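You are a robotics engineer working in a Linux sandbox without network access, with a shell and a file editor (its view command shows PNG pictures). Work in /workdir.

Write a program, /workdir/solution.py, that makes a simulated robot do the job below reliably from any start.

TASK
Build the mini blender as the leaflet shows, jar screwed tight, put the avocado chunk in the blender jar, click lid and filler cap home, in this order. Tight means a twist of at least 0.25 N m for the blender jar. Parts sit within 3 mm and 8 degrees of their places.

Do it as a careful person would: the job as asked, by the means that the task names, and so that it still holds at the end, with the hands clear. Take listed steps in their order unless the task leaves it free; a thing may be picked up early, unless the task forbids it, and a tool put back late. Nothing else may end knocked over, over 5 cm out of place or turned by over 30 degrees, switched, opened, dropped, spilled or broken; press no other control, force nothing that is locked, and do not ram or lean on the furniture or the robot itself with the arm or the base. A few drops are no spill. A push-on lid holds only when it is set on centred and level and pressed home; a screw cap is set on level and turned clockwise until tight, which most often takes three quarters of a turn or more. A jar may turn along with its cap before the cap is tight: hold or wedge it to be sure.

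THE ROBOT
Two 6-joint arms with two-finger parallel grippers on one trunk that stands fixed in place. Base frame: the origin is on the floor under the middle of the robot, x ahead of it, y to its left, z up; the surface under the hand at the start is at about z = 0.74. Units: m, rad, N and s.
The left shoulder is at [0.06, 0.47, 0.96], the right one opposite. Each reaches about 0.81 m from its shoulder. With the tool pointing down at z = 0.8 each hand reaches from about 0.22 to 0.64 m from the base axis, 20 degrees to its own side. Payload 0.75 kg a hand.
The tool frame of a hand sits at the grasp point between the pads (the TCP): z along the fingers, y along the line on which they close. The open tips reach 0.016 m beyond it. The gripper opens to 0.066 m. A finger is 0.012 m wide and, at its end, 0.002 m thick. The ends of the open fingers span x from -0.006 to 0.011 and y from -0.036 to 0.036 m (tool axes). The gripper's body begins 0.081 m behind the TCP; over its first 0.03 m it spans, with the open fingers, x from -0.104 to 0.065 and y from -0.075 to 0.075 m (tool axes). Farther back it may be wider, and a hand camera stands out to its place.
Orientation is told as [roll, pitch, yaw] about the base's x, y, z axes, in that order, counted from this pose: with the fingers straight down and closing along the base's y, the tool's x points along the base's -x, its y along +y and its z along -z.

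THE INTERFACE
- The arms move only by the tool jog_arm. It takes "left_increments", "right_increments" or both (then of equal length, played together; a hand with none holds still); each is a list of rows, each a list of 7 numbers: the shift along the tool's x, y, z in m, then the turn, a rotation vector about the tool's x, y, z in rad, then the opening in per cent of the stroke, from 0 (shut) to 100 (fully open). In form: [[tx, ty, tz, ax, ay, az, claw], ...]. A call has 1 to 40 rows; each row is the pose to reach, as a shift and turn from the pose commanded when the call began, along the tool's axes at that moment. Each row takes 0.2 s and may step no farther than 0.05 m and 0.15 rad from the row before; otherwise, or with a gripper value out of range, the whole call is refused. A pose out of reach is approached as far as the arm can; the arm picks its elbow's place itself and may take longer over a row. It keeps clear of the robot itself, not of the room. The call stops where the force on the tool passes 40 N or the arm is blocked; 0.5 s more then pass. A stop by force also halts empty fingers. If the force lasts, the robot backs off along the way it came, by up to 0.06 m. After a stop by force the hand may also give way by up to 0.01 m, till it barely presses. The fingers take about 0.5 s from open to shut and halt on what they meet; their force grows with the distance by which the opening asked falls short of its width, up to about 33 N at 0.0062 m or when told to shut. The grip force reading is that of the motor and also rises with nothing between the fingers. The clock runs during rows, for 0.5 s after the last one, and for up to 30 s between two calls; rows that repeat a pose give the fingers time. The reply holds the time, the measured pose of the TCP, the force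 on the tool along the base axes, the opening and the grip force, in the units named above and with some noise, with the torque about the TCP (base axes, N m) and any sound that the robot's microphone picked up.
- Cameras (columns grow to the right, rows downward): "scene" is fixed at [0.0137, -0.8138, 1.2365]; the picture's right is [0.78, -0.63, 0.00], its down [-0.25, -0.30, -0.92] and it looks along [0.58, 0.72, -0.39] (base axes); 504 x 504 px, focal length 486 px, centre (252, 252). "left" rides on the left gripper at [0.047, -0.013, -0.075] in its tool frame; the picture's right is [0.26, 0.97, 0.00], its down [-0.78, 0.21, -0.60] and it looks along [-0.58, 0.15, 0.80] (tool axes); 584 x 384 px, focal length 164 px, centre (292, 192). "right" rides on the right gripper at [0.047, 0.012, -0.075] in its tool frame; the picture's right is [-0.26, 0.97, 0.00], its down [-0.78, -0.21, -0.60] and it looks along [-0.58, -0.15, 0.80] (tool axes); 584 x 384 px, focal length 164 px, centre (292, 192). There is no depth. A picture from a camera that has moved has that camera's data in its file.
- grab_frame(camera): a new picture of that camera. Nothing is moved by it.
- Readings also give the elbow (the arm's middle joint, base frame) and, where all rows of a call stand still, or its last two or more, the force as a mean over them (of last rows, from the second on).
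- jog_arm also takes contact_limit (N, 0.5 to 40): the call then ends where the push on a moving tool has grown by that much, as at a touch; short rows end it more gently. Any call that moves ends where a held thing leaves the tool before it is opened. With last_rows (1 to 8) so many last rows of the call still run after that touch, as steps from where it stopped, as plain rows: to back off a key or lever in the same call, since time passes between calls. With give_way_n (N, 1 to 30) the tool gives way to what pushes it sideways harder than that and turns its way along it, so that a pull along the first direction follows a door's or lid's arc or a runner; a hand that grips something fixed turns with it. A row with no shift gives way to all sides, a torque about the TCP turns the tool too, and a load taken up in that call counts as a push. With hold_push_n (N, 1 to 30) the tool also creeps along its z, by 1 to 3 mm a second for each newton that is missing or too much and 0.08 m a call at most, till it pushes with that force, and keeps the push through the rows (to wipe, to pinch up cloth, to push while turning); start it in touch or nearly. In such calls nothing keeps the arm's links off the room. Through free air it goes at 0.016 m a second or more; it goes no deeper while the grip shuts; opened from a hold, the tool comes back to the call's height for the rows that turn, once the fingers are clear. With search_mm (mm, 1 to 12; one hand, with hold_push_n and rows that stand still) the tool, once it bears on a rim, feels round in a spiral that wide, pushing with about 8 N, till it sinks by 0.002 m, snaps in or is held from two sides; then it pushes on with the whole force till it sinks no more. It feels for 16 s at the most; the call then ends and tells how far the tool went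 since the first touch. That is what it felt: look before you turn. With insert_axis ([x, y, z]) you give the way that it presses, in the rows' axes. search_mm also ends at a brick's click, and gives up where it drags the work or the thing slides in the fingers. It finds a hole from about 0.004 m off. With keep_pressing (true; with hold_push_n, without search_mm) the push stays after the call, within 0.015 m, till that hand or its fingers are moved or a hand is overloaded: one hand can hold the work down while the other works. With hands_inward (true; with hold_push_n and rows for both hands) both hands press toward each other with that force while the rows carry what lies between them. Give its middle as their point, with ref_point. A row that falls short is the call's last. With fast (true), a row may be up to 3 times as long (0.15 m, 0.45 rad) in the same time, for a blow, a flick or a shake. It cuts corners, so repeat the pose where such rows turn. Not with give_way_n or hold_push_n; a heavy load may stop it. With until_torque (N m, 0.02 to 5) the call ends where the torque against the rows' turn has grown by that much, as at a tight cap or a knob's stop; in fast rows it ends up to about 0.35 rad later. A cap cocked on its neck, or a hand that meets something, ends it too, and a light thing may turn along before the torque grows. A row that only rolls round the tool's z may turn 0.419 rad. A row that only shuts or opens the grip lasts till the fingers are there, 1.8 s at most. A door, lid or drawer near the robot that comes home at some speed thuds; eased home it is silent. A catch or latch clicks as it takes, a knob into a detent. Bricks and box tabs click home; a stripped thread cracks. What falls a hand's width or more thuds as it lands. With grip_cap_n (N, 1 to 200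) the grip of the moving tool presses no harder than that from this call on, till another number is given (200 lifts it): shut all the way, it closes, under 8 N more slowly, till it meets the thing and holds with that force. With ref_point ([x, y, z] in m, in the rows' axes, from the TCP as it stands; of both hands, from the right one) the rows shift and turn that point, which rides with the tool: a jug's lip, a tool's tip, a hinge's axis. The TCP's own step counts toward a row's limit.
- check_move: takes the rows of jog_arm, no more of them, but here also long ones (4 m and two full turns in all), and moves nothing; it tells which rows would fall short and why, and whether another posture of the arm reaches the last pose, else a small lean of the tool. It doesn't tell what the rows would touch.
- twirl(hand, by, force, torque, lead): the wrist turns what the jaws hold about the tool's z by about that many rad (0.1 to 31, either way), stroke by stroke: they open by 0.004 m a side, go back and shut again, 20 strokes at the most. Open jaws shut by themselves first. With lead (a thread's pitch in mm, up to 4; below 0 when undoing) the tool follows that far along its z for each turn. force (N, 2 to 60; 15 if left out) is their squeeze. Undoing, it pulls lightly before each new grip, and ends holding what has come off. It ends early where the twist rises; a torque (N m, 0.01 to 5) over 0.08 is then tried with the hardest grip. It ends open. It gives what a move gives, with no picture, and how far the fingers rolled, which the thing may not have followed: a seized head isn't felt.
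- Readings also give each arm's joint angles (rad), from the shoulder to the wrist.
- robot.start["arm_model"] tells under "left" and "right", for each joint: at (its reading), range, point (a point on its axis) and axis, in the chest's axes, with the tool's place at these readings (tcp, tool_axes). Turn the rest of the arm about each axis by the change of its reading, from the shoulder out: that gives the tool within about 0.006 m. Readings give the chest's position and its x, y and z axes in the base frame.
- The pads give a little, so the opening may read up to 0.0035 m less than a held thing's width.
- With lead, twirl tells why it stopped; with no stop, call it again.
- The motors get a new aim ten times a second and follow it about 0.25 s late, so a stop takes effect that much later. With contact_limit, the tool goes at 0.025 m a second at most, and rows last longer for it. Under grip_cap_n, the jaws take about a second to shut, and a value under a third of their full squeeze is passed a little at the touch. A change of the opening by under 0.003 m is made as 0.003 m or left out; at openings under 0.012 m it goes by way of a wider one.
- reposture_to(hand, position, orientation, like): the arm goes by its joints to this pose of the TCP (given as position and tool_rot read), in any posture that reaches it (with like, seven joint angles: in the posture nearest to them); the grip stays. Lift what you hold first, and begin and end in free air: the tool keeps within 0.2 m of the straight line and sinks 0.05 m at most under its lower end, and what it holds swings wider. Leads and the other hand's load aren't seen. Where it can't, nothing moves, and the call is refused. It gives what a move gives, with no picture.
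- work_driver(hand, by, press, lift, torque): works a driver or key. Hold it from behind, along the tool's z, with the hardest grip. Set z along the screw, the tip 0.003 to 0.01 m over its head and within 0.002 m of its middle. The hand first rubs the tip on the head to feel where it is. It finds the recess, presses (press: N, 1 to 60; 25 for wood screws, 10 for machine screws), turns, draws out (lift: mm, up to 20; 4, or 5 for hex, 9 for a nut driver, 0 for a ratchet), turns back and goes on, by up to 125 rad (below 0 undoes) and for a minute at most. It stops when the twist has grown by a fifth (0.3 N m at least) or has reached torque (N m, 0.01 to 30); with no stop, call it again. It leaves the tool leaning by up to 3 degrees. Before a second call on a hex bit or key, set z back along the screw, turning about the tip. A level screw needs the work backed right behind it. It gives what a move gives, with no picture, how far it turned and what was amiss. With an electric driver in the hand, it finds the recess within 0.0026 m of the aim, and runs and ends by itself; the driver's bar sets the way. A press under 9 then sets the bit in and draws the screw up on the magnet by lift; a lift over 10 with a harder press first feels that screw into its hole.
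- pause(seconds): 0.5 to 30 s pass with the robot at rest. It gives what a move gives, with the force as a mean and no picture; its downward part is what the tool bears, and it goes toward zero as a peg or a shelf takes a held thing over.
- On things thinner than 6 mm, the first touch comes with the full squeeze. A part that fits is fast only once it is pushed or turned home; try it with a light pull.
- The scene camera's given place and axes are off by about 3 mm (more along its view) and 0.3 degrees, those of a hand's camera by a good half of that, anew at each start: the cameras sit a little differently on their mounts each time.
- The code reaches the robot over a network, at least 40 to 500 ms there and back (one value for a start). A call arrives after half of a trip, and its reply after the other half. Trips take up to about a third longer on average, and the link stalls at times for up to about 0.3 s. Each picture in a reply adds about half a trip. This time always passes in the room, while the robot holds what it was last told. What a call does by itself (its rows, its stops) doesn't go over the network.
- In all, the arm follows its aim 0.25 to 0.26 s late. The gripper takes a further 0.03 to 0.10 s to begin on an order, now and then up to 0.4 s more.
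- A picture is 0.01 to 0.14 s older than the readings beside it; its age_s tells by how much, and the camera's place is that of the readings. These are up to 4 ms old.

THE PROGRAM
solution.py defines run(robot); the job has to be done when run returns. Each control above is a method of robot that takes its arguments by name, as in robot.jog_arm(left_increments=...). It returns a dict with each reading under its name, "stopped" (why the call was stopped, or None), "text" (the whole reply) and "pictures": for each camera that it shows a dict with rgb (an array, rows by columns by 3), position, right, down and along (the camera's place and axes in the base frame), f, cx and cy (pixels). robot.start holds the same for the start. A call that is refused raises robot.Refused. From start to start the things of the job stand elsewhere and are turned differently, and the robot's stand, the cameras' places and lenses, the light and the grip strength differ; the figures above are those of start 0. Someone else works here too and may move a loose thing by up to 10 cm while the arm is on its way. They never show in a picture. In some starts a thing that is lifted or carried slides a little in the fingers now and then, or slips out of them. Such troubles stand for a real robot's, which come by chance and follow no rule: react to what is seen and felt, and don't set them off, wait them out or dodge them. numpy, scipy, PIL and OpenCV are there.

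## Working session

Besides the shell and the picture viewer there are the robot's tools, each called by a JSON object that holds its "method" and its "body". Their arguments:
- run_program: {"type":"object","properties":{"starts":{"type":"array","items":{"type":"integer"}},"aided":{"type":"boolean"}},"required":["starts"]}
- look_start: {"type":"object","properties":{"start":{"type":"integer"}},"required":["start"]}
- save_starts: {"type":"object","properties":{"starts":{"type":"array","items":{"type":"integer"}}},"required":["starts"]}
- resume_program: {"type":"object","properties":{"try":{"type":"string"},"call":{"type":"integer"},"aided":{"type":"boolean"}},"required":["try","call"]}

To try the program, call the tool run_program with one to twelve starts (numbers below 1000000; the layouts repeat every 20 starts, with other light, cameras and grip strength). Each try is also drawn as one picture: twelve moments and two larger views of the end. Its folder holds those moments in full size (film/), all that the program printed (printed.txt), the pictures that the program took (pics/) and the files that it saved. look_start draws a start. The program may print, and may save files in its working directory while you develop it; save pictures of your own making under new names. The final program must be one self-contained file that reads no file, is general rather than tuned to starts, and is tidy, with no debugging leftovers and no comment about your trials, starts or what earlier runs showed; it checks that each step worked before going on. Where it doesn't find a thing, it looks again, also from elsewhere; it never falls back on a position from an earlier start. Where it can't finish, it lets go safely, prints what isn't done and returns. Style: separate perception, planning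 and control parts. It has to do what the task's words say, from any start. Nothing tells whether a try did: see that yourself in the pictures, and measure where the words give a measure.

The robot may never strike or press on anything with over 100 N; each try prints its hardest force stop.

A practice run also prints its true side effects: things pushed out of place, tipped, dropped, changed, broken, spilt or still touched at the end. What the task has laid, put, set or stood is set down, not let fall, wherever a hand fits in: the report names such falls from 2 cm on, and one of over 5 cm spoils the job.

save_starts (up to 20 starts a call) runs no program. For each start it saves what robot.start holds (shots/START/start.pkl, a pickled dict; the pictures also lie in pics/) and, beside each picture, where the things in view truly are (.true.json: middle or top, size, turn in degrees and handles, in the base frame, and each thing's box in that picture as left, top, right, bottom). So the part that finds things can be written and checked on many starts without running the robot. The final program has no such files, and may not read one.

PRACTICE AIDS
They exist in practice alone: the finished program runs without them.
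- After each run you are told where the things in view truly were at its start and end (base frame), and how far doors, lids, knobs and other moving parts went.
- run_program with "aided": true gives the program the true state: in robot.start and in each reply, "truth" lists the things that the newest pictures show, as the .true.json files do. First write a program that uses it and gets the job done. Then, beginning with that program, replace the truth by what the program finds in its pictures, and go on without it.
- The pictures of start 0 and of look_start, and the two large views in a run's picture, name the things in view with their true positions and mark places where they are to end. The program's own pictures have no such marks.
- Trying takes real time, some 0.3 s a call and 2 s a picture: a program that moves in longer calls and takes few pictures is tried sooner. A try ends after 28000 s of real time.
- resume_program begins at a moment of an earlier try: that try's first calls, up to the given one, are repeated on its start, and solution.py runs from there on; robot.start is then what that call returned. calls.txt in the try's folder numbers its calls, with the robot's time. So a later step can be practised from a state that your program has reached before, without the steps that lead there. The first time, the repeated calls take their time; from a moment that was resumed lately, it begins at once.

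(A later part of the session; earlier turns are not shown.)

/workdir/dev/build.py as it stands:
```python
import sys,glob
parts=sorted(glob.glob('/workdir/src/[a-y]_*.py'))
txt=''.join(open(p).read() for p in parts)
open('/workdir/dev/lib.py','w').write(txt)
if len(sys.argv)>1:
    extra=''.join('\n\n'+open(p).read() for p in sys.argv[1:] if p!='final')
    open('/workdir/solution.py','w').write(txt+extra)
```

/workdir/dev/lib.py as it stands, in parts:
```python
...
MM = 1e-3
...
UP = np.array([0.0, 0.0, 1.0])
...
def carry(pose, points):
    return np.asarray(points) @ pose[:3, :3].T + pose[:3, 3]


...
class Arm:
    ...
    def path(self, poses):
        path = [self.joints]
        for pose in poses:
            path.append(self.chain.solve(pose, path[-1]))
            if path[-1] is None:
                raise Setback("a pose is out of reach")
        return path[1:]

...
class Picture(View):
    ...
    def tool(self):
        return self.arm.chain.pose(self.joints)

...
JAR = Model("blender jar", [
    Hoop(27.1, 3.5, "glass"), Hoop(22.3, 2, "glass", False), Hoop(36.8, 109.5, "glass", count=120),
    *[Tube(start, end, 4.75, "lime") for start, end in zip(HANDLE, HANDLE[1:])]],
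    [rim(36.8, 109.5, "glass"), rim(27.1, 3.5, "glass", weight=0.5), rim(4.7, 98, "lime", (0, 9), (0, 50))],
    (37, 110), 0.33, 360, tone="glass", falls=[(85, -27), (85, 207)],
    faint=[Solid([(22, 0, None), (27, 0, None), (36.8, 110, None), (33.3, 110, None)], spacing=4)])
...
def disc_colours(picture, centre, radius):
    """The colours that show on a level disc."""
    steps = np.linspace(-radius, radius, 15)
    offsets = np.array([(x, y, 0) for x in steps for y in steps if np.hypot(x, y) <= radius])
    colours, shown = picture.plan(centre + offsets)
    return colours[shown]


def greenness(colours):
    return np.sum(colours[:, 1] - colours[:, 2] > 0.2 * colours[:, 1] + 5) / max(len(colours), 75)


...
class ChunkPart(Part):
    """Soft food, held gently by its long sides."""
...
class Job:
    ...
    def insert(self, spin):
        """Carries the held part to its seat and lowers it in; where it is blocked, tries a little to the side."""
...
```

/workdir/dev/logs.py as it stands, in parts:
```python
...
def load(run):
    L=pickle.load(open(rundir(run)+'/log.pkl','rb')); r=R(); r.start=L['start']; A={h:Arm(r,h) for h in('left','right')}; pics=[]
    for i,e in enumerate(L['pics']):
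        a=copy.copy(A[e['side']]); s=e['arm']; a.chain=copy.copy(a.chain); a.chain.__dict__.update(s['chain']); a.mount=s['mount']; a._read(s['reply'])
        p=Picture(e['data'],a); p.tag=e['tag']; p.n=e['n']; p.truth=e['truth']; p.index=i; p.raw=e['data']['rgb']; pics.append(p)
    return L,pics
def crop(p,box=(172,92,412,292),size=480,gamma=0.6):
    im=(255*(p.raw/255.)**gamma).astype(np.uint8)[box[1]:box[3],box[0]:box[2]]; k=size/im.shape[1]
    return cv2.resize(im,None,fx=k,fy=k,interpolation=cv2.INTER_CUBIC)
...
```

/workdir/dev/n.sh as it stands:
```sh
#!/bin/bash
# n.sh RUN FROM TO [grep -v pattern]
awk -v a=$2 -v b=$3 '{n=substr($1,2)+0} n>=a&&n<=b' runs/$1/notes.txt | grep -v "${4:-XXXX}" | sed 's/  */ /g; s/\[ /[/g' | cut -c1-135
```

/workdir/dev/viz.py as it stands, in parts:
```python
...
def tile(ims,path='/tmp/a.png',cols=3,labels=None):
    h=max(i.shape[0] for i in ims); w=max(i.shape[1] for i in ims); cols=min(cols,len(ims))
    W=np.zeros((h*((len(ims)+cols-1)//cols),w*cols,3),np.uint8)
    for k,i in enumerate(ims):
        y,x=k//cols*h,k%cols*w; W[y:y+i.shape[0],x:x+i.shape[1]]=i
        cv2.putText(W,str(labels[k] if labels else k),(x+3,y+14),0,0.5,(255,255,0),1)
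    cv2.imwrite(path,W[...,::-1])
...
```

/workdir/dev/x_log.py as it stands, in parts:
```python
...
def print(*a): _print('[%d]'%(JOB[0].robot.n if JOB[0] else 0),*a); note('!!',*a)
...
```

{"method": "run_program", "body": {"starts": [60,61,62,63,64,65,66,67,69,70], "aided": true}}

```text
start 60: the program ran to its end; ended at 941 s after 634 calls; force stops 0; side effects: none; picture: runs/044_start60/film.png
truly, at the start (base frame, m): jar collar middle [0.45, 0.147, 0.762], turned -30.0 degrees; spindle plate middle [0.545, 0.252, 0.758], turned -70.0 degrees; sealing ring middle [0.537, 0.145, 0.748], turned -90.0 degrees; drive coupling middle [0.37, 0.137, 0.751], turned -90.0 degrees; speed knob middle [0.456, 0.352, 0.748], turned -93.0 degrees; blunt beater middle [0.516, 0.349, 0.748], turned -112.0 degrees; blender jar middle [0.491, -0.255, 0.799], turned -91.0 degrees; avocado chunk middle [0.357, -0.167, 0.757], turned 114.0 degrees; blender jar top [0.491, -0.27, 0.759], turned 89.0 degrees; jar lid middle [0.396, -0.274, 0.755], turned -91.0 degrees; filler cap middle [0.316, -0.283, 0.754], turned -91.0 degrees; blue drying tray middle [0.455, 0.197, 0.747], turned -90.0 degrees; pink drying tray middle [0.416, -0.224, 0.746], turned -91.0 degrees; mini blender base middle [0.495, -0.028, 0.782], turned -90.0 degrees; yellow t-shirt middle [0.671, 0.233, 0.772], its own corners (two of the hem, then the upper outer ends) [[0.751, 0.237, 0.741], [0.679, 0.229, 0.741], [0.623, 0.331, 0.741], [0.727, 0.156, 0.741]], the middle of its top edge [0.588, 0.256, 0.746], 21% lying open
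truly, at the end (base frame, m): jar collar middle [0.367, -0.011, 0.829], turned -90.0 degrees; spindle plate middle [0.366, -0.01, 0.84], turned -103.0 degrees; sealing ring middle [0.367, -0.01, 0.835], turned -112.0 degrees; speed knob middle [0.289, -0.01, 0.774], turned -92.0 degrees; blunt beater middle [0.366, -0.01, 0.853], turned -152.0 degrees; blender jar middle [0.382, -0.009, 0.893], turned -173.0 degrees; avocado chunk middle [0.374, -0.003, 0.874], turned -118.0 degrees; blender jar top [0.367, -0.011, 0.853], turned 7.0 degrees; jar lid middle [0.367, -0.011, 0.953], turned -62.0 degrees; filler cap middle [0.367, -0.011, 0.968], turned -76.0 degrees; pink drying tray middle [0.416, -0.224, 0.746], turned -91.0 degrees
[634] The job is done.

start 61: the program ran to its end; ended at 1076 s after 646 calls; force stops 0; side effects: none; picture: runs/044_start61/film.png
truly, at the start (base frame, m): jar collar middle [0.4, 0.197, 0.762], turned -30.0 degrees; spindle plate middle [0.495, 0.302, 0.758], turned -70.0 degrees; sealing ring middle [0.487, 0.195, 0.748], turned -90.0 degrees; drive coupling middle [0.32, 0.187, 0.751], turned -90.0 degrees; speed knob middle [0.459, 0.397, 0.748], turned -89.0 degrees; blunt beater middle [0.305, 0.282, 0.752], turned 125.0 degrees; blender jar middle [0.471, -0.231, 0.799], turned -92.0 degrees; avocado chunk middle [0.34, -0.139, 0.757], turned 113.0 degrees; blender jar top [0.47, -0.246, 0.759], turned 88.0 degrees; jar lid middle [0.375, -0.247, 0.755], turned -92.0 degrees; filler cap middle [0.295, -0.254, 0.754], turned -92.0 degrees; pink drying tray middle [0.397, -0.198, 0.746], turned -92.0 degrees; mini blender base middle [0.445, 0.022, 0.782], turned -90.0 degrees; blue drying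 tray middle [0.405, 0.247, 0.747], turned -90.0 degrees; hair towel middle [0.602, -0.461, 0.761], its own corners [[0.678, -0.385, 0.743], [0.61, -0.442, 0.743], [0.463, -0.407, 0.778], [0.566, -0.584, 0.746]], 28% lying open; yellow t-shirt middle [0.621, 0.283, 0.771], its own corners (two of the hem, then the upper outer ends) [[0.701, 0.287, 0.741], [0.629, 0.279, 0.741], [0.573, 0.381, 0.741], [0.677, 0.206, 0.741]], the middle of its top edge [0.538, 0.306, 0.746], 21% lying open
truly, at the end (base frame, m): jar collar middle [0.362, -0.007, 0.829], turned -88.0 degrees; spindle plate middle [0.362, -0.007, 0.84], turned -113.0 degrees; sealing ring middle [0.362, -0.008, 0.835], turned -119.0 degrees; speed knob middle [0.284, -0.011, 0.774], turned -89.0 degrees; blunt beater middle [0.362, -0.007, 0.853], turned 107.0 degrees; blender jar middle [0.377, -0.005, 0.893], turned -170.0 degrees; avocado chunk middle [0.362, -0.005, 0.874], turned 53.0 degrees; blender jar top [0.362, -0.007, 0.853], turned 10.0 degrees; jar lid middle [0.362, -0.007, 0.953], turned -76.0 degrees; filler cap middle [0.362, -0.007, 0.968], turned -75.0 degrees; blue drying tray middle [0.404, 0.247, 0.747], turned -90.0 degrees; hair towel middle [0.602, -0.461, 0.761], its own corners [[0.678, -0.385, 0.743], [0.61, -0.442, 0.743], [0.463, -0.407, 0.778], [0.566, -0.584, 0.746]], 28% lying open; brush cushion middle [0.483, -0.697, 0.746], turned -5.0 degrees; pink drying tray middle [0.397, -0.198, 0.746], turned -92.0 degrees
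[646] The job is done.

start 62: the program ran to its end; ended at 2412 s after 1082 calls; force stops 0; side effects: none; picture: runs/044_start62/film.png
truly, at the start (base frame, m): jar collar middle [0.4, 0.097, 0.762], turned -30.0 degrees; spindle plate middle [0.495, 0.202, 0.758], turned -70.0 degrees; sealing ring middle [0.487, 0.095, 0.748], turned -90.0 degrees; drive coupling middle [0.32, 0.087, 0.751], turned -90.0 degrees; speed knob middle [0.357, 0.296, 0.748], turned 0.0 degrees; blunt beater middle [0.378, 0.223, 0.753], turned -179.0 degrees; blender jar middle [0.457, -0.323, 0.799], turned -96.0 degrees; avocado chunk middle [0.332, -0.224, 0.757], turned 109.0 degrees; blender jar top [0.455, -0.338, 0.759], turned 84.0 degrees; jar lid middle [0.36, -0.334, 0.755], turned -96.0 degrees; filler cap middle [0.28, -0.336, 0.754], turned -96.0 degrees; pink drying tray middle [0.385, -0.286, 0.746], turned -96.0 degrees; mini blender base middle [0.445, -0.078, 0.782], turned -90.0 degrees; blue drying tray middle [0.405, 0.147, 0.747], turned -90.0 degrees
truly, at the end (base frame, m): jar collar middle [0.362, -0.036, 0.829], turned -93.0 degrees; spindle plate middle [0.362, -0.037, 0.84], turned -106.0 degrees; speed knob middle [0.283, -0.033, 0.774], turned -93.0 degrees; blunt beater middle [0.362, -0.037, 0.853], turned 162.0 degrees; blender jar middle [0.377, -0.031, 0.893], turned -161.0 degrees; avocado chunk middle [0.369, -0.031, 0.874], turned 49.0 degrees; blender jar top [0.362, -0.036, 0.853], turned 19.0 degrees; jar lid middle [0.36, -0.334, 0.755], turned -96.0 degrees; filler cap middle [0.28, -0.336, 0.754], turned -96.0 degrees; pink drying tray middle [0.385, -0.286, 0.746], turned -96.0 degrees; hair towel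 middle [0.602, -0.561, 0.761], its own corners [[0.678, -0.485, 0.743], [0.61, -0.542, 0.743], [0.463, -0.507, 0.778], [0.566, -0.684, 0.746]], 28% lying open
[483] Put the avocado chunk in: it slipped out of the fingers.
[642] Put the avocado chunk in: the avocado chunk is not to be found.
[784] Put the avocado chunk in: the avocado chunk is not to be found.
[935] Put the avocado chunk in: the avocado chunk is not to be found.
[1078] Put the avocado chunk in: the avocado chunk is not to be found.
[1082] Not done: Put the avocado chunk in; Fit the jar lid; Fit the filler cap.

start 63: the program ran to its end; ended at 937 s after 624 calls; force stops 0; side effects: none; picture: runs/044_start63/film.png
truly, at the start (base frame, m): jar collar middle [0.45, 0.297, 0.762], turned -30.0 degrees; spindle plate middle [0.545, 0.402, 0.758], turned -70.0 degrees; sealing ring middle [0.537, 0.295, 0.748], turned -90.0 degrees; drive coupling middle [0.37, 0.287, 0.751], turned -90.0 degrees; speed knob middle [0.466, 0.494, 0.748], turned -156.0 degrees; blunt beater middle [0.406, 0.424, 0.753], turned 103.0 degrees; blender jar middle [0.5, -0.137, 0.799], turned -90.0 degrees; avocado chunk middle [0.365, -0.051, 0.757], turned 115.0 degrees; blender jar top [0.5, -0.152, 0.759], turned 90.0 degrees; jar lid middle [0.405, -0.157, 0.755], turned -90.0 degrees; filler cap middle [0.324, -0.167, 0.754], turned -90.0 degrees; pink drying tray middle [0.425, -0.107, 0.746], turned -90.0 degrees; mini blender base middle [0.495, 0.122, 0.782], turned -90.0 degrees; blue drying tray middle [0.455, 0.347, 0.747], turned -90.0 degrees
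truly, at the end (base frame, m): jar collar middle [0.363, 0.076, 0.829], turned -91.0 degrees; spindle plate middle [0.364, 0.076, 0.84], turned -113.0 degrees; sealing ring middle [0.364, 0.076, 0.835], turned -125.0 degrees; speed knob middle [0.285, 0.077, 0.774], turned -92.0 degrees; blunt beater middle [0.364, 0.076, 0.853], turned 62.0 degrees; blender jar middle [0.378, 0.078, 0.893], turned -173.0 degrees; avocado chunk middle [0.367, 0.084, 0.874], turned -118.0 degrees; blender jar top [0.363, 0.076, 0.853], turned 7.0 degrees; jar lid middle [0.363, 0.076, 0.953], turned -45.0 degrees; filler cap middle [0.363, 0.076, 0.968], turned -30.0 degrees; blue drying tray middle [0.455, 0.347, 0.747], turned -90.0 degrees; brush cushion middle [0.533, -0.597, 0.746], turned -5.0 degrees
[624] The job is done.

start 64: the program ran to its end; ended at 1051 s after 665 calls; force stops 0; side effects: none; picture: runs/044_start64/film.png
truly, at the start (base frame, m): jar collar middle [0.4, 0.147, 0.762], turned -30.0 degrees; spindle plate middle [0.495, 0.252, 0.758], turned -70.0 degrees; sealing ring middle [0.487, 0.145, 0.748], turned -90.0 degrees; drive coupling middle [0.32, 0.137, 0.751], turned -90.0 degrees; speed knob middle [0.406, 0.264, 0.753], turned -17.0 degrees; blunt beater middle [0.322, 0.199, 0.752], turned -174.0 degrees; blender jar middle [0.448, -0.262, 0.799], turned -92.0 degrees; avocado chunk middle [0.317, -0.17, 0.757], turned 113.0 degrees; blender jar top [0.447, -0.277, 0.759], turned 88.0 degrees; jar lid middle [0.352, -0.278, 0.755], turned -92.0 degrees; filler cap middle [0.272, -0.285, 0.754], turned -92.0 degrees; pink drying tray middle [0.374, -0.229, 0.746], turned -92.0 degrees; mini blender base middle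 [0.445, -0.028, 0.782], turned -90.0 degrees; blue drying tray middle [0.405, 0.197, 0.747], turned -90.0 degrees
truly, at the end (base frame, m): jar collar middle [0.359, -0.014, 0.829], turned -91.0 degrees; spindle plate middle [0.359, -0.014, 0.84], turned -110.0 degrees; sealing ring middle [0.358, -0.014, 0.835], turned -112.0 degrees; speed knob middle [0.28, -0.013, 0.774], turned -92.0 degrees; blunt beater middle [0.359, -0.014, 0.853], turned 170.0 degrees; blender jar middle [0.374, -0.013, 0.893], turned -175.0 degrees; avocado chunk middle [0.365, -0.025, 0.872], turned 44.0 degrees; blender jar top [0.359, -0.014, 0.853], turned 5.0 degrees; jar lid middle [0.359, -0.014, 0.953], turned -63.0 degrees; filler cap middle [0.359, -0.014, 0.968], turned -78.0 degrees; pink drying tray middle [0.374, -0.229, 0.746], turned -92.0 degrees; hair towel middle [0.602, -0.511, 0.761], its own corners [[0.678, -0.435, 0.743], [0.61, -0.492, 0.743], [0.463, -0.457, 0.778], [0.566, -0.634, 0.746]], 28% lying open; blue drying tray middle [0.405, 0.197, 0.747], turned -90.0 degrees
[487] Put the avocado chunk in: it slipped out of the fingers.
[665] The job is done.

start 65: the program ran to its end; ended at 1128 s after 621 calls; force stops 0; side effects: none; picture: runs/044_start65/film.png
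truly, at the start (base frame, m): jar collar middle [0.4, 0.247, 0.762], turned -30.0 degrees; spindle plate middle [0.495, 0.352, 0.758], turned -70.0 degrees; sealing ring middle [0.487, 0.245, 0.748], turned -90.0 degrees; drive coupling middle [0.32, 0.237, 0.751], turned -90.0 degrees; speed knob middle [0.342, 0.376, 0.752], turned 171.0 degrees; blender jar middle [0.475, -0.165, 0.799], turned -92.0 degrees; avocado chunk middle [0.344, -0.074, 0.757], turned 113.0 degrees; blender jar top [0.474, -0.18, 0.759], turned 88.0 degrees; jar lid middle [0.379, -0.181, 0.755], turned -92.0 degrees; filler cap middle [0.299, -0.188, 0.754], turned -92.0 degrees; pink drying tray middle [0.401, -0.132, 0.746], turned -92.0 degrees; mini blender base middle [0.445, 0.072, 0.782], turned -90.0 degrees; blue drying tray middle [0.405, 0.297, 0.747], turned -90.0 degrees
truly, at the end (base frame, m): jar collar middle [0.365, 0.056, 0.829], turned -90.0 degrees; spindle plate middle [0.365, 0.055, 0.84], turned -116.0 degrees; sealing ring middle [0.365, 0.056, 0.835], turned -124.0 degrees; speed knob middle [0.287, 0.056, 0.774], turned -91.0 degrees; blunt beater middle [0.365, 0.055, 0.853], turned 57.0 degrees; blender jar middle [0.379, 0.05, 0.893], turned 157.0 degrees; avocado chunk middle [0.359, 0.066, 0.872], turned 45.0 degrees; blender jar top [0.365, 0.056, 0.853], turned -23.0 degrees; jar lid middle [0.365, 0.056, 0.953], turned -106.0 degrees; filler cap middle [0.365, 0.056, 0.968], turned -46.0 degrees; blue drying tray middle [0.404, 0.298, 0.747], turned -90.0 degrees; brush cushion middle [0.483, -0.647, 0.746], turned -5.0 degrees; hair towel middle [0.602, -0.411, 0.761], its own corners [[0.678, -0.335, 0.743], [0.61, -0.392, 0.743], [0.463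, -0.357, 0.778], [0.566, -0.534, 0.746]], 28% lying open; yellow t-shirt middle [0.621, 0.333, 0.772], its own corners (two of the hem, then the upper outer ends) [[0.701, 0.337, 0.741], [0.629, 0.329, 0.741], [0.573, 0.431, 0.741], [0.677, 0.256, 0.741]], the middle of its top edge [0.538, 0.356, 0.746], 21% lying open
[621] The job is done.

start 66: the program ran to its end; ended at 1197 s after 654 calls; force stops 0; side effects: none; picture: runs/044_start66/film.png
truly, at the start (base frame, m): jar collar middle [0.4, 0.297, 0.762], turned -30.0 degrees; spindle plate middle [0.495, 0.402, 0.758], turned -70.0 degrees; sealing ring middle [0.487, 0.295, 0.748], turned -90.0 degrees; drive coupling middle [0.32, 0.287, 0.751], turned -90.0 degrees; speed knob middle [0.298, 0.377, 0.752], turned -98.0 degrees; blunt beater middle [0.281, 0.502, 0.748], turned -153.0 degrees; blender jar middle [0.455, -0.11, 0.799], turned -93.0 degrees; avocado chunk middle [0.325, -0.016, 0.757], turned 112.0 degrees; blender jar top [0.454, -0.124, 0.759], turned 87.0 degrees; jar lid middle [0.359, -0.125, 0.755], turned -93.0 degrees; filler cap middle [0.279, -0.13, 0.754], turned -93.0 degrees; pink drying tray middle [0.381, -0.076, 0.746], turned -93.0 degrees; mini blender base middle [0.445, 0.122, 0.782], turned -90.0 degrees; blue drying tray middle [0.405, 0.347, 0.747], turned -90.0 degrees; yellow t-shirt middle [0.621, 0.383, 0.771], its own corners (two of the hem, then the upper outer ends) [[0.701, 0.387, 0.741], [0.629, 0.379, 0.741], [0.573, 0.481, 0.741], [0.677, 0.306, 0.741]], the middle of its top edge [0.538, 0.406, 0.746], 21% lying open
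truly, at the end (base frame, m): jar collar middle [0.361, 0.112, 0.829], turned -91.0 degrees; speed knob middle [0.282, 0.112, 0.774], turned -91.0 degrees; blunt beater middle [0.361, 0.112, 0.853], turned -108.0 degrees; blender jar middle [0.376, 0.11, 0.893], turned 172.0 degrees; avocado chunk middle [0.361, 0.11, 0.874], turned 129.0 degrees; blender jar top [0.361, 0.112, 0.853], turned -8.0 degrees; jar lid middle [0.361, 0.112, 0.953], turned -78.0 degrees; filler cap middle [0.361, 0.112, 0.968], turned -93.0 degrees; blue drying tray middle [0.406, 0.348, 0.747], turned -90.0 degrees; brush cushion middle [0.483, -0.597, 0.746], turned -5.0 degrees; yellow t-shirt middle [0.621, 0.384, 0.771], its own corners (two of the hem, then the upper outer ends) [[0.701, 0.387, 0.741], [0.629, 0.38, 0.741], [0.573, 0.481, 0.741], [0.677, 0.306, 0.741]], the middle of its top edge [0.538, 0.407, 0.746], 21% lying open; hair towel middle [0.602, -0.361, 0.761], its own corners [[0.678, -0.285, 0.743], [0.61, -0.342, 0.743], [0.463, -0.307, 0.778], [0.566, -0.484, 0.746]], 28% lying open
[654] The job is done.

start 67: the program ran to its end; ended at 969 s after 635 calls; force stops 0; side effects: none; picture: runs/044_start67/film.png
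truly, at the start (base frame, m): jar collar middle [0.4, 0.097, 0.762], turned -30.0 degrees; spindle plate middle [0.495, 0.202, 0.758], turned -70.0 degrees; sealing ring middle [0.487, 0.095, 0.748], turned -90.0 degrees; drive coupling middle [0.32, 0.087, 0.751], turned -90.0 degrees; speed knob middle [0.334, 0.243, 0.752], turned -11.0 degrees; blunt beater middle [0.27, 0.292, 0.748], turned 162.0 degrees; blender jar middle [0.482, -0.32, 0.799], turned -82.0 degrees; avocado chunk middle [0.336, -0.254, 0.757], turned 123.0 degrees; blender jar top [0.484, -0.335, 0.759], turned 98.0 degrees; jar lid middle [0.391, -0.354, 0.755], turned -82.0 degrees; filler cap middle [0.313, -0.375, 0.754], turned -82.0 degrees; mini blender base middle [0.445, -0.078, 0.782], turned -90.0 degrees; blue drying tray middle [0.405, 0.147, 0.747], turned -90.0 degrees; pink drying tray middle [0.403, -0.301, 0.746], turned -82.0 degrees; yellow t-shirt middle [0.621, 0.183, 0.771], its own corners (two of the hem, then the upper outer ends) [[0.701, 0.187, 0.741], [0.629, 0.179, 0.741], [0.573, 0.281, 0.741], [0.677, 0.106, 0.741]], the middle of its top edge [0.538, 0.206, 0.746], 21% lying open
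truly, at the end (base frame, m): jar collar middle [0.367, -0.043, 0.829], turned -96.0 degrees; spindle plate middle [0.367, -0.042, 0.84], turned -98.0 degrees; sealing ring middle [0.367, -0.043, 0.835], turned -115.0 degrees; speed knob middle [0.289, -0.036, 0.774], turned -96.0 degrees; blunt beater middle [0.367, -0.042, 0.853], turned 82.0 degrees; blender jar middle [0.38, -0.035, 0.893], turned -149.0 degrees; avocado chunk middle [0.365, -0.053, 0.873], turned 82.0 degrees; blender jar top [0.367, -0.043, 0.853], turned 31.0 degrees; jar lid middle [0.367, -0.043, 0.953], turned -43.0 degrees; filler cap middle [0.367, -0.043, 0.968], turned -42.0 degrees; pink drying tray middle [0.403, -0.301, 0.746], turned -82.0 degrees; hair towel middle [0.602, -0.561, 0.761], its own corners [[0.678, -0.485, 0.743], [0.61, -0.542, 0.743], [0.463, -0.507, 0.778], [0.566, -0.684, 0.746]], 28% lying open
[635] The job is done.

start 69: the program ran to its end; ended at 1069 s after 676 calls; force stops 0; side effects: none; picture: runs/044_start69/film.png
truly, at the start (base frame, m): jar collar middle [0.4, 0.197, 0.762], turned -30.0 degrees; spindle plate middle [0.495, 0.302, 0.758], turned -70.0 degrees; sealing ring middle [0.487, 0.195, 0.748], turned -90.0 degrees; drive coupling middle [0.32, 0.187, 0.751], turned -90.0 degrees; speed knob middle [0.288, 0.293, 0.752], turned -84.0 degrees; blunt beater middle [0.362, 0.386, 0.748], turned 93.0 degrees; blender jar middle [0.457, -0.214, 0.799], turned -84.0 degrees; avocado chunk middle [0.314, -0.141, 0.757], turned 121.0 degrees; blender jar top [0.458, -0.229, 0.759], turned 96.0 degrees; jar lid middle [0.364, -0.243, 0.755], turned -84.0 degrees; filler cap middle [0.286, -0.261, 0.754],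 turned -84.0 degrees; blue drying tray middle [0.405, 0.247, 0.747], turned -90.0 degrees; mini blender base middle [0.445, 0.022, 0.782], turned -90.0 degrees; pink drying tray middle [0.379, -0.191, 0.746], turned -84.0 degrees; yellow t-shirt middle [0.621, 0.283, 0.771], its own corners (two of the hem, then the upper outer ends) [[0.701, 0.287, 0.741], [0.629, 0.279, 0.741], [0.573, 0.381, 0.741], [0.677, 0.206, 0.741]], the middle of its top edge [0.538, 0.306, 0.746], 21% lying open
truly, at the end (base frame, m): jar collar middle [0.369, 0.0, 0.829], turned -89.0 degrees; spindle plate middle [0.368, 0.0, 0.84], turned -110.0 degrees; sealing ring middle [0.369, 0.0, 0.835], turned -119.0 degrees; speed knob middle [0.29, -0.002, 0.774], turned -88.0 degrees; blunt beater middle [0.368, 0.0, 0.853], turned 107.0 degrees; blender jar middle [0.384, -0.001, 0.893], turned 174.0 degrees; avocado chunk middle [0.372, 0.01, 0.873], turned -163.0 degrees; blender jar top [0.369, 0.0, 0.853], turned -6.0 degrees; jar lid middle [0.369, 0.0, 0.953], turned -67.0 degrees; filler cap middle [0.369, 0.0, 0.968], turned -23.0 degrees; blue drying tray middle [0.405, 0.247, 0.747], turned -90.0 degrees; hair towel middle [0.602, -0.461, 0.761], its own corners [[0.678, -0.385, 0.743], [0.61, -0.442, 0.743], [0.463, -0.407, 0.778], [0.566, -0.584, 0.746]], 28% lying open; brush cushion middle [0.483, -0.697, 0.746], turned -5.0 degrees; pink drying tray middle [0.379, -0.191, 0.746], turned -84.0 degrees
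[492] Put the avocado chunk in: it slipped out of the fingers.
[676] The job is done.

start 70: the program ran to its end; ended at 1037 s after 620 calls; force stops 0; side effects: none; picture: runs/044_start70/film.png
truly, at the start (base frame, m): jar collar middle [0.4, 0.297, 0.762], turned -30.0 degrees; spindle plate middle [0.495, 0.402, 0.758], turned -70.0 degrees; sealing ring middle [0.487, 0.295, 0.748], turned -90.0 degrees; drive coupling middle [0.32, 0.287, 0.751], turned -90.0 degrees; speed knob middle [0.405, 0.482, 0.748], turned -102.0 degrees; blunt beater middle [0.352, 0.391, 0.752], turned -139.0 degrees; blender jar middle [0.471, -0.111, 0.799], turned -77.0 degrees; avocado chunk middle [0.321, -0.057, 0.757], turned 128.0 degrees; blender jar top [0.474, -0.125, 0.759], turned 103.0 degrees; jar lid middle [0.383, -0.151, 0.755], turned -77.0 degrees; filler cap middle [0.307, -0.179, 0.754], turned -77.0 degrees; pink drying tray middle [0.391, -0.098, 0.746], turned -77.0 degrees; mini blender base middle [0.445, 0.122, 0.782], turned -90.0 degrees; blue drying tray middle [0.405, 0.347, 0.747], turned -90.0 degrees
truly, at the end (base frame, m): jar collar middle [0.362, 0.093, 0.829], turned -90.0 degrees; spindle plate middle [0.362, 0.092, 0.84], turned -116.0 degrees; sealing ring middle [0.362, 0.093, 0.835], turned -128.0 degrees; speed knob middle [0.283, 0.093, 0.774], turned -90.0 degrees; blunt beater middle [0.362, 0.092, 0.853], turned -179.0 degrees; blender jar middle [0.377, 0.095, 0.893], turned -173.0 degrees; avocado chunk middle [0.362, 0.092, 0.874], turned 143.0 degrees; blender jar top [0.362, 0.093, 0.853], turned 7.0 degrees; jar lid middle [0.362, 0.093, 0.953], turned -92.0 degrees; filler cap middle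 [0.362, 0.093, 0.968], turned -17.0 degrees; blue drying tray middle [0.404, 0.347, 0.747], turned -90.0 degrees; brush cushion middle [0.483, -0.597, 0.746], turned -5.0 degrees; yellow t-shirt middle [0.621, 0.383, 0.772], its own corners (two of the hem, then the upper outer ends) [[0.701, 0.387, 0.741], [0.629, 0.379, 0.741], [0.573, 0.481, 0.741], [0.677, 0.306, 0.741]], the middle of its top edge [0.538, 0.406, 0.746], 21% lying open; hair towel middle [0.602, -0.361, 0.761], its own corners [[0.678, -0.285, 0.743], [0.61, -0.342, 0.743], [0.463, -0.307, 0.778], [0.566, -0.484, 0.746]], 28% lying open
[620] The job is done.
```

```bash
cd /workdir; python3 dev/fits.py 044; cat > /tmp/t.py <<'EOF'
import sys; sys.path.insert(0,'/workdir/dev')
from logs import *
for d in sorted(glob.glob('/workdir/runs/04[1234]_*')):
    L=pickle.load(open(d+'/log.pkl','rb')); cs=[c for c in L['calls'] if c[1]=='Put']
    if not cs: continue
    side='right'; k0=next(i for i,c in enumerate(cs) if c[3].get('grip_cap_n')==4); side='left' if 'left_increments' in cs[k0][3] else 'right'
    out=[]
    for c in cs[k0:k0+12]:
        r=c[4]
        if c[2]=='jog_arm': out.append('%.1f/%.0f%s'%(1000*r[side+'_gripper_width'],r[side+'_finger_force'],'!' if r['stopped'] else ''))
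    print(d[-6:],side[0],' '.join(out))
EOF
python3 /tmp/t.py; for s in 043_start53 044_start62 044_start64 044_start69; do a=$(grep "===== Put" runs/$s/notes.txt | head -1 | tr -d '[' | cut -d']' -f1); dev/n.sh $s $a $((a+42)) "cand\|sift\|plan"; echo; done
```

```text
044_start60 cou/0:h20 kno/0:h25 bea/3:h25 lid/6:h15 cap/6:h20 | cou 0.819 0 
044_start61 cou/0:h20 kno/0:h20 bea/3:h25 lid/6:h20 cap/9:h20 | cou 0.819 0 
044_start62 cou/6:h20 kno/0:h20 bea/9:h20 | cou 0.819 0 ['lid z-198 t0', 'cap z-214 t0']
044_start63 cou/0:h25 kno/0:h15 bea/0:h20 lid/27:h15 cap/27:h10 | cou 0.819 0 
044_start64 cou/0:h15 kno/0:h25 bea/3:h25 lid/6:h15 cap/6:h20 | cou 0.819 0 
044_start65 cou/0:h25 kno/0:h15 bea/0:h25 lid/21:h10 cap/24:h15 | cou 0.82 0 
044_start66 cou/0:h25 kno/0:h20 bea/3:h20 lid/24:h15 cap/18:h25 | cou 0.819 0 
044_start67 cou/9:h15 kno/0:h15 bea/9:h15 lid/1:h15 cap/0:h15 | cou 0.819 0 
044_start69 cou/0:h25 kno/0:h20 bea/0:h20 lid/9:h20 cap/12:h25 | cou 0.819 0 
044_start70 cou/0:h25 kno/15:h15 bea/0:h20 lid/27:h15 cap/30:h20 | cou 0.819 0 
tart40 r 28.2/5 28.2/4 28.2/5 28.2/4 28.2/4 28.2/4 28.2/4 28.2/4 27.8/4 27.8/3
tart41 r 28.2/4 28.2/3 28.2/3 28.2/3 28.2/2 28.2/3 28.2/3 28.2/3 28.2/4 28.2/3
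tart43 r 27.9/3 27.9/3 27.9/2 27.9/3 27.9/3 27.9/2 27.9/3 27.9/3 27.9/2 27.9/3
tart46 l 28.6/4 28.6/4 28.6/4 28.6/4 28.6/4 28.6/3 28.6/5 28.6/4 28.6/4 28.6/4
tart56 r 28.1/4 28.1/4 28.1/4 28.1/4 28.1/4 28.1/4 28.1/4 28.1/4 28.1/4 28.1/4
tart57 r 29.1/4 29.3/5 29.3/5 29.3/4 29.3/5 29.3/4 29.3/4 29.3/5 29.3/4 29.3/5
tart59 r 27.8/3 27.8/4 27.8/3 27.8/4 27.8/3 27.8/3 27.8/3 27.8/3 27.8/3 27.8/3
tart44 r 27.1/3 27.1/4 27.1/4 27.1/4 27.1/4 27.1/4 27.1/4 27.1/4 27.1/4 27.1/4
tart45 r 28.2/3 28.2/4 28.2/4 28.2/3 28.2/4 28.2/4 28.2/4 28.2/4 28.2/3 28.2/3
tart47 r 28.7/4 28.7/4 28.7/4 28.7/4 28.7/4 28.7/4 28.7/4 28.7/4 28.7/4 28.7/4
tart49 r 27.3/4 26.9/3 26.9/3 26.9/2 26.9/3 26.9/2 26.9/3 26.9/3 26.9/2 26.9/2
tart50 l 26.4/4 26.4/4 26.4/4 26.4/4 26.4/5 26.4/4 26.4/5 26.4/4 26.4/4 26.4/4
tart51 r 28.0/3 28.0/4 28.0/3 28.0/3 28.0/3 28.0/4 28.0/4 28.0/3 28.0/3 28.0/3
tart68 r 29.3/4 29.5/4 29.5/4 29.5/4 29.5/4 29.5/4 29.5/4 29.5/4 29.5/4 29.5/4
tart42 r 28.6/4 28.6/4 28.6/4 28.6/4 28.6/4 28.6/4 28.6/4 28.6/5 28.6/4 28.6/4
tart50 l 25.2/4 25.2/4 25.2/4 25.2/4 25.2/4 25.2/3 25.2/4 25.2/4 25.2/4 25.2/4
tart51 r 28.0/3 28.0/3 28.0/3 28.0/3 28.0/2 28.0/3 28.0/4 28.0/3 28.0/3 28.0/4
tart52 r 29.2/5 29.2/5 29.2/5 29.2/5 29.2/5 29.2/5 29.2/5 29.2/4 29.2/5 29.2/5
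tart53 r 28.2/4 28.2/5 12.9/0! 38.1/0 38.1/0 66.0/0 66.0/0 66.0/0
tart54 r 28.4/4 28.3/4 28.3/4 28.3/4 28.3/4 28.3/4 28.3/4 28.3/4 28.3/4 28.3/4
tart55 r 27.7/3 27.7/3 27.7/3 27.7/2 27.7/2 27.7/3 27.7/2 27.7/3 27.7/3 27.7/3
tart58 r 27.2/3 27.4/3 27.2/2 27.2/3 27.2/3 27.2/3 27.2/3 27.2/2 27.2/3 27.2/2
tart60 r 28.1/3 27.7/3 27.7/3 27.7/3 27.7/3 27.7/4 27.7/4 27.7/4 27.7/4 27.7/3
tart61 r 28.6/4 28.3/4 28.3/4 28.3/4 28.3/3 28.3/4 28.3/4 28.3/4 28.3/3 28.3/3
tart62 r 28.8/4 28.8/4 28.8/4 17.7/0! 38.1/0 38.1/0 66.0/0 66.0/0 66.0/0
tart63 r 27.0/4 27.0/4 27.0/4 27.0/5 27.0/4 27.0/5 27.0/5 27.0/4 27.0/4 27.0/4
tart64 r 26.6/5 0.0/2! 38.0/0 38.0/0 66.1/0 66.1/0 66.1/0 66.1/0
tart65 r 28.4/4 28.4/4 28.4/3 28.4/4 28.4/4 28.4/5 28.4/4 28.4/4 28.4/4 28.4/4
tart66 l 27.3/5 27.3/5 27.3/5 27.3/5 27.3/5 27.3/5 27.3/5 27.3/5 27.3/5 27.3/5
tart67 r 28.8/4 28.8/4 28.8/4 28.8/4 28.8/4 28.8/4 28.8/4 28.8/4 28.8/3 28.8/4
tart69 r 28.5/4 18.6/0! 38.0/0 38.0/0 66.1/0 66.1/0 66.1/0 66.1/0
tart70 l 26.7/4 26.7/4 26.7/5 26.7/5 26.7/4 26.7/4 26.7/5 26.7/5 26.7/5 26.7/5
[464] stack #56 blender jar 0.58 0.64 [-0.5 -0.8 -0.1] on [-0.2 -0.5 98. ] err [-3.2 -1.6 1.3] 0 tilt 0/0
[464] twists 34 [0.02, 0.05, 0.0, -0.01, 0.05, 0.23, 0.37, 0.5] max early 0.05
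[464] ===== Put the avocado chunk in t=709
[469] see #57 avocado chunk 0.48 [-0.1 -2. 0. ] err [-4.8 -2. -1.1] -18 tilt 0/0
[481] glide [1. 2. -0.5] F1 w51.6
[485] stopped: stopped in row 7 (right hand): the held thing left the tool; the commanded pose is now the measured one
[485] heard: thud
[486] !! Put the avocado chunk in: it slipped out of the fingers.
[489] FIND avocado chunk

[461] stack #56 blender jar 0.54 0.60 [-0.2 0.7 0.5] on [0.7 -0.3 97.9] err [2.2 0.5 0.7] 1 tilt 1/0
[461] twists 35 [0.09, 0.07, 0.09, 0.11, 0.21, 0.33, 0.42, 0.6] max early 0.1
[461] ===== Put the avocado chunk in t=702
[466] see #57 avocado chunk 0.61 [-0.5 -0.6 -0. ] err [-0.4 -1.2 -0.6] -19 tilt 0/0
[477] glide [-1. -1.1 -0.7] F2 w52.1
[482] stopped: stopped in row 13 (right hand): the held thing left the tool; the commanded pose is now the measured one
[483] !! Put the avocado chunk in: it slipped out of the fingers.
[486] FIND avocado chunk

[468] stack #56 blender jar 0.60 0.67 [0.4 0.1 -0. ] on [1.1 0. 97.9] err [2.5 1. 0.5] 0 tilt 1/0
[468] twists 36 [0.02, 0.03, 0.07, 0.19, 0.31, 0.43, 0.27, 0.51] max early 0.05
[468] ===== Put the avocado chunk in t=742
[473] see #57 avocado chunk 0.55 [-0.1 -0.1 0. ] err [1.2 -0.5 -1. ] -16 tilt 0/0
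[483] glide [-1.3 -0.9 -1.1] F2 w52.0
[486] stopped: stopped in row 6 (right hand): the held thing left the tool; the commanded pose is now the measured one
[487] !! Put the avocado chunk in: it slipped out of the fingers.
[490] FIND avocado chunk

[473] stack #56 blender jar 0.62 0.59 [-0.2 -0.6 -0.6] on [0.2 -0.3 98.1] err [1.2 -1.5 1.1] 1 tilt 0/0
[473] twists 37 [0.08, 0.06, 0.22, 0.29, 0.4, 0.47, 0.42, 0.56] max early 0.08
[473] ===== Put the avocado chunk in t=747
[478] see #57 avocado chunk 0.61 [-0.2 0.6 -0. ] err [1.2 -0.6 -0.9] -16 tilt 0/0
[488] glide [0.1 0.2 0.1] F2 w51.7
[491] stopped: stopped in row 6 (right hand): the held thing left the tool; the commanded pose is now the measured one
[492] !! Put the avocado chunk in: it slipped out of the fingers.
[495] FIND avocado chunk
```

```bash
cd /workdir && grep -n "^AVOCADO" -A6 src/d_models.py | cut -c1-150; cat > /tmp/t.py <<'EOF'
import sys; sys.path.insert(0,'/workdir/dev')
from logs import *
ims=[];lab=[]
for s in ('044_start64','044_start69','044_start62','043_start53','044_start60','044_start67'):
    L,pics=load(s); k=[i for i,p in enumerate(pics) if p.tag=='Put'][1]
    ims.append(crop(pics[k],(202,122,382,282),460)); lab.append(s+' %d'%k)
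    print(s,[ (p.truth['avocado chunk']['centre'],p.truth['avocado chunk']['yaw'],p.truth['avocado chunk']['tilt']) for p in pics[k:k+2]], pics[k].truth['avocado chunk']['size'])
tile(ims,cols=3,labels=lab)
EOF
python3 /tmp/t.py; grep -c "slipped" runs/04[12]*/printed.txt | grep -v ":0"; grep -h "slipped" runs/0[23]*/printed.txt | sed 's/^\[[0-9]*\] //' | sort | uniq -c
```

```text
118:AVOCADO = Model("avocado chunk", [
119-    Solid([(0, 0, None), (9, 1, "lime"), (13.5, 5, "lime"), (15, 11, "lime"), (14, 17.5, "lime"), (11, 22.5, "lime"),
120-           (6, 26, "lime"), (0, 27, None)], (0, 4))],
121-    [rim(14.5, 14, "lime", (0, 4))], (19, 27), 0.35, 180)
122-LID = Model("jar lid", [
123-    Solid([(12.5, 0, None), (33, 0, None), (33, 6, None), (38.3, 6, "dark"), (38.3, 9.2, "dark"), (19.15, 9.2, None),
124-           (19.15, 22.8, "any"), (15.5, 22.8, "any"), (12.5, 22.8, None)], creases=(8,), spacing=2)],
044_start64 [([0.317, -0.17, 0.758], 113.0, 0), ([0.319, -0.172, 0.757], 114.0, 0)] [0.038, 0.03, 0.027]
044_start69 [([0.314, -0.14, 0.758], 121.0, 0), ([0.314, -0.138, 0.757], 117.0, 0)] [0.038, 0.03, 0.027]
044_start62 [([0.331, -0.223, 0.758], 110.0, 0), ([0.369, -0.031, 0.874], 49.0, 11)] [0.038, 0.03, 0.027]
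043_start53 [([0.383, -0.102, 0.757], 117.0, 0), ([0.393, -0.111, 0.757], 103.0, 0)] [0.038, 0.03, 0.027]
044_start60 [([0.357, -0.167, 0.758], 114.0, 0), ([0.368, -0.009, 0.974], -124.0, 1)] [0.038, 0.03, 0.027]
044_start67 [([0.336, -0.254, 0.757], 123.0, 0), ([0.368, -0.041, 0.974], 81.0, 0)] [0.038, 0.03, 0.027]
      2 Fit the blender jar: it slipped out of the fingers.
      3 Fit the jar collar: it slipped out of the fingers.
      1 Fit the sealing ring: it slipped out of the fingers.
      1 Fit the speed knob: it slipped out of the fingers.
      2 Fit the spindle plate: it slipped out of the fingers.
      1 Put the avocado chunk in: it slipped out of the fingers.
      1 Setting down the beater: it slipped out of the fingers.
```

View /tmp/a.png

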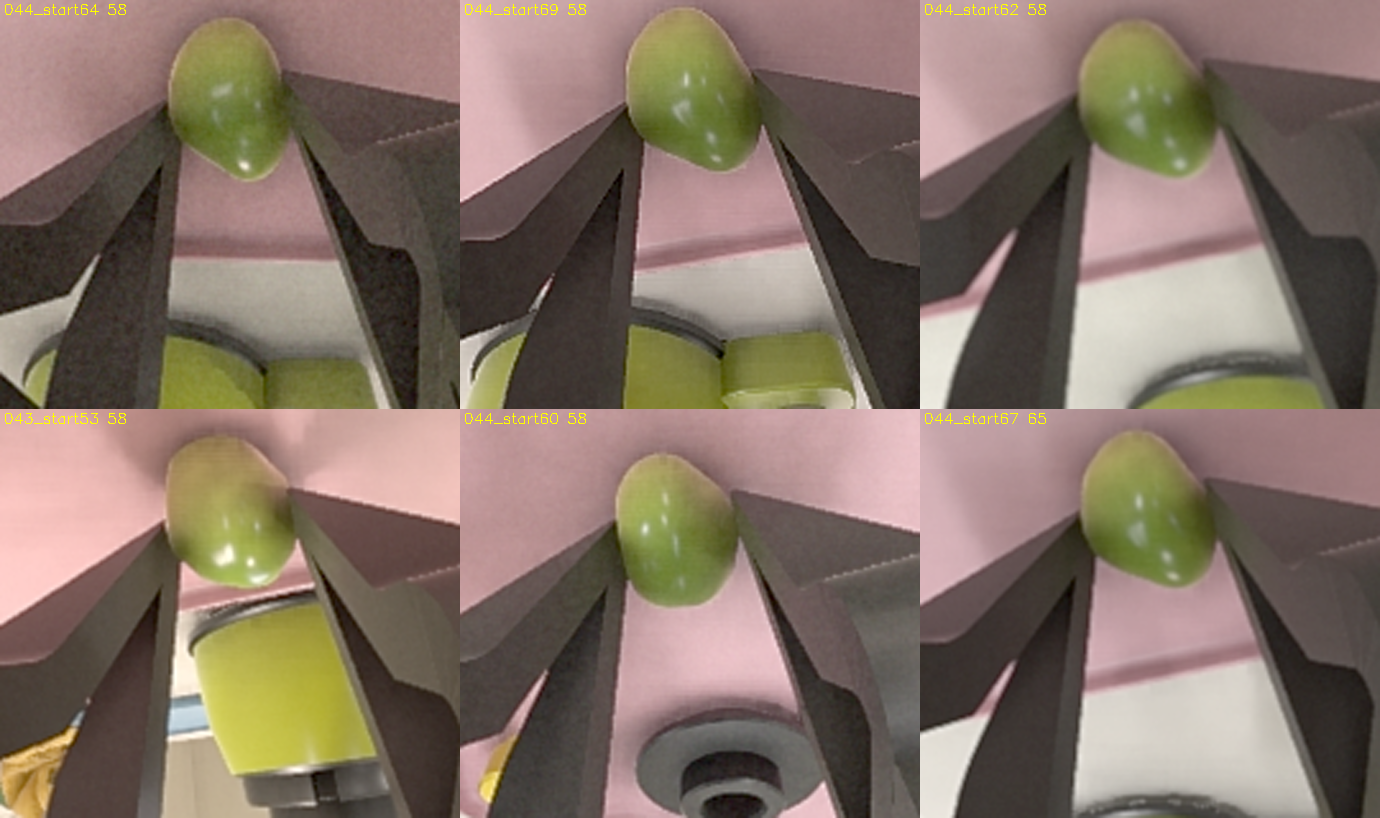

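```bash
cd /workdir && cat > dev/r.py <<'EOF'
RESUME=('044_start64',468,1)
ChunkPart.squeeze=5.5
EOF
python3 dev/build.py dev/x_log.py dev/r.py; grep -n "def sure_at" -B30 -A25 src/d_models.py | sed -n 1,75p | cut -c1-150
```

```text
16-
17-class Model:
18-    """A kind of thing.
19-
20-    Upright, it has a shape to see, marks to search for, a size (radius and height), a share of its outline that
21-    makes sure it is there, and a turn after which it looks alike (none if it is round). Its whole shape adds the
22-    faint solids, and gives its own tone to the faces that have none. Its body is what a hand may meet. Its falls are
23-    the leans, and the spins about its axis, at which it can come to lie.
24-    """
25-
26-    def __init__(self, name, shape, marks, size, sure, period=0.0, faint=(), tone="any", falls=()):
27-        self.name, self.shape, self.marks, self.sure, self.period = name, shape, marks, sure, period * DEG
28-        self.radius, self.height = np.array(size) * MM
29-        self.whole_shape = [solid.all_round(tone) if isinstance(solid, Solid) else solid for solid in (*shape, *faint)]
30-        self.opaque = [solid for solid in self.whole_shape[:len(shape)] if solid.opaque]
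31-        self.body = [*self.opaque, *faint]
32-        self.corners = np.vstack([solid.corners() for solid in self.body])
33-        self.falls = [self.footed(turn((0, lean * DEG, 0)) @ turn((0, 0, spin * DEG))) for lean, spin in falls]
34-
35-    @property
36-    def yaws(self):
37-        return np.arange(0, self.period, 1.6 * MM / self.radius + 5 * DEG) if self.period else [0.0]
38-
39-    def footed(self, axes):
40-        """The pose with these axes at which the thing rests on the origin."""
41-        return frame(-np.r_[axes[:2, 2] * self.height / 2, (self.corners @ axes[2]).min()], axes)
42-
43-    def middle(self, pose):
44-        return carry(pose, self.height / 2 * UP)
45-
46:    def sure_at(self, pose):
47-        return 0.75 * self.sure if has_fallen(pose) else self.sure
48-
49-
50-def block(half, low, high, tone, at, yaw=0.0, side=None, **options):
51-    """A small box whose top face has the tone."""
52-    return Solid([(0, low, None), (0.3, low, side), (0.3, high, tone), (0, high, None)], np.subtract(half, 0.3),
53-                 (*at, 0), yaw, creases=() if side else (2,), **options)
54-
55-
56-def spokes(count, radius):
57-    """Points evenly spread round a circle, each with its direction."""
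58-    return [(radius * np.array([np.cos(yaw), np.sin(yaw)]), yaw) for yaw in np.arange(count) * 2 * np.pi / count]
59-
60-
61-def tray(tone, depth):
62-    shape = Solid([(13.5, 4, tone), (15, depth, tone), (12, depth, None), (0, 4, None)], (120, 100), spacing=4,
63-                  opaque=False)
64-    wall = Solid([(11, 0, None), (15, 0, None), (15, depth, None), (11, depth, None)], (120, 100), spacing=8)
65-    return Model(tone + " tray", [shape], [rim(15, depth, tone, (120, 100))], (180, depth), 0.7, 180, [wall])
66-
67-
68-TRAYS = [tray("blue", 13.0), tray("pink", 11.0)]
69-TRAY_HALF = np.array([0.135, 0.115])
70-KNOB_SHAFT = -79.0
71-
```

{"method": "resume_program", "body": {"try": "044_start64", "call": 468, "aided": true}}

```text
start 64: the program ran to its end; ended at 898 s after 90 calls; force stops 0; side effects: none; picture: runs/045_start64/film.png
truly, at the start (base frame, m): jar collar middle [0.4, 0.147, 0.762], turned -30.0 degrees; spindle plate middle [0.495, 0.252, 0.758], turned -70.0 degrees; sealing ring middle [0.487, 0.145, 0.748], turned -90.0 degrees; drive coupling middle [0.32, 0.137, 0.751], turned -90.0 degrees; speed knob middle [0.406, 0.264, 0.753], turned -17.0 degrees; blunt beater middle [0.322, 0.199, 0.752], turned -174.0 degrees; blender jar middle [0.448, -0.262, 0.799], turned -92.0 degrees; avocado chunk middle [0.317, -0.17, 0.757], turned 113.0 degrees; blender jar top [0.447, -0.277, 0.759], turned 88.0 degrees; jar lid middle [0.352, -0.278, 0.755], turned -92.0 degrees; filler cap middle [0.272, -0.285, 0.754], turned -92.0 degrees; pink drying tray middle [0.374, -0.229, 0.746], turned -92.0 degrees; mini blender base middle [0.445, -0.028, 0.782], turned -90.0 degrees; blue drying tray middle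 [0.405, 0.197, 0.747], turned -90.0 degrees
truly, at the end (base frame, m): jar collar middle [0.359, -0.014, 0.829], turned -92.0 degrees; spindle plate middle [0.359, -0.013, 0.84], turned -111.0 degrees; sealing ring middle [0.358, -0.014, 0.835], turned -112.0 degrees; drive coupling middle [0.359, -0.014, 0.819], turned -90.0 degrees; speed knob middle [0.28, -0.013, 0.774], turned -92.0 degrees; blunt beater middle [0.359, -0.013, 0.853], turned 170.0 degrees; blender jar middle [0.374, -0.013, 0.893], turned -175.0 degrees; avocado chunk middle [0.355, -0.022, 0.874], turned 62.0 degrees; blender jar top [0.359, -0.014, 0.853], turned 5.0 degrees; jar lid middle [0.352, -0.278, 0.755], turned -92.0 degrees; filler cap middle [0.272, -0.285, 0.754], turned -92.0 degrees; pink drying tray middle [0.374, -0.229, 0.746], turned -92.0 degrees; hair towel middle [0.602, -0.511, 0.761], its own corners [[0.678, -0.435, 0.743], [0.61, -0.492, 0.743], [0.463, -0.457, 0.778], [0.566, -0.634, 0.746]], 28% lying open; blue drying tray middle [0.405, 0.197, 0.747], turned -90.0 degrees
[487] Put the avocado chunk in: it slipped out of the fingers.
[558] The job is done.
```

```bash
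cd /workdir; cat > /tmp/t.py <<'EOF'
import sys; sys.path.insert(0,'/workdir/dev')
from logs import *
for d in sorted(glob.glob('/workdir/runs/04[1234]_*')):
    L,pics=load(d.split('/')[-1]); out=[]
    for p,e in zip(pics,L['pics']):
        b=e['bench']
        if p.tag not in('Screw','Put') or e['hold'] or 'blender jar' not in b['fitted']: continue
        base=b['loose'].get('blender base',None)
        if base is None: base=[v for k,v in b['loose'].items() if 'base' in k]; base=base[0] if base else None
        if base is None: continue
        mouth=carry(base,np.array([0,0,b['fitted']['blender jar'][2,3]+JAR.height]))
        if np.linalg.norm((p.tool[:3,3]-mouth)[:2])>0.03: continue
        inside=p.truth['avocado chunk']['centre'][2]>0.85
        out.append('%s%.2f'%('F' if inside else 'e',greenness(disc_colours(p,mouth-0.07*UP,15*MM))))
    print(d[-2:],*out[:4],end=' | ')
EOF
python3 /tmp/t.py
```

```text
40 e0.00 e0.00 F0.99 | 41 e0.00 e0.00 F0.97 | 43 e0.01 e0.00 F0.66 | 46 e0.00 e0.01 F0.99 | 48 | 56 e0.03 e0.00 F0.81 | 57 e0.00 e0.00 F0.96 | 59 e0.01 e0.00 F0.88 | 42 | 44 e0.00 e0.00 F0.74 | 45 e0.00 e0.00 F0.66 | 47 e0.01 e0.00 F0.84 | 49 e0.00 e0.00 F0.85 | 50 e0.00 e0.00 F0.70 | 51 e0.00 e0.00 F0.65 | 68 e0.00 e0.00 F0.99 | 42 e0.05 e0.00 F0.57 | 50 e0.00 e0.00 F0.58 | 51 e0.01 e0.00 F0.99 | 52 e0.00 e0.00 F0.93 | 53 e0.00 e0.00 F0.81 | 54 e0.00 e0.00 F0.82 | 55 e0.00 e0.00 F0.99 | 58 e0.00 e0.00 F0.72 | 60 e0.00 e0.00 F0.82 | 61 e0.00 e0.00 F0.95 | 62 e0.00 e0.00 F0.89 F0.93 | 63 e0.00 e0.00 F0.68 | 64 e0.00 e0.00 F0.76 | 65 e0.00 e0.00 F0.62 | 66 e0.00 e0.00 F0.96 | 67 e0.00 e0.00 F0.76 | 69 e0.00 e0.00 F0.81 | 70 e0.00 e0.00 F0.97 | 
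```

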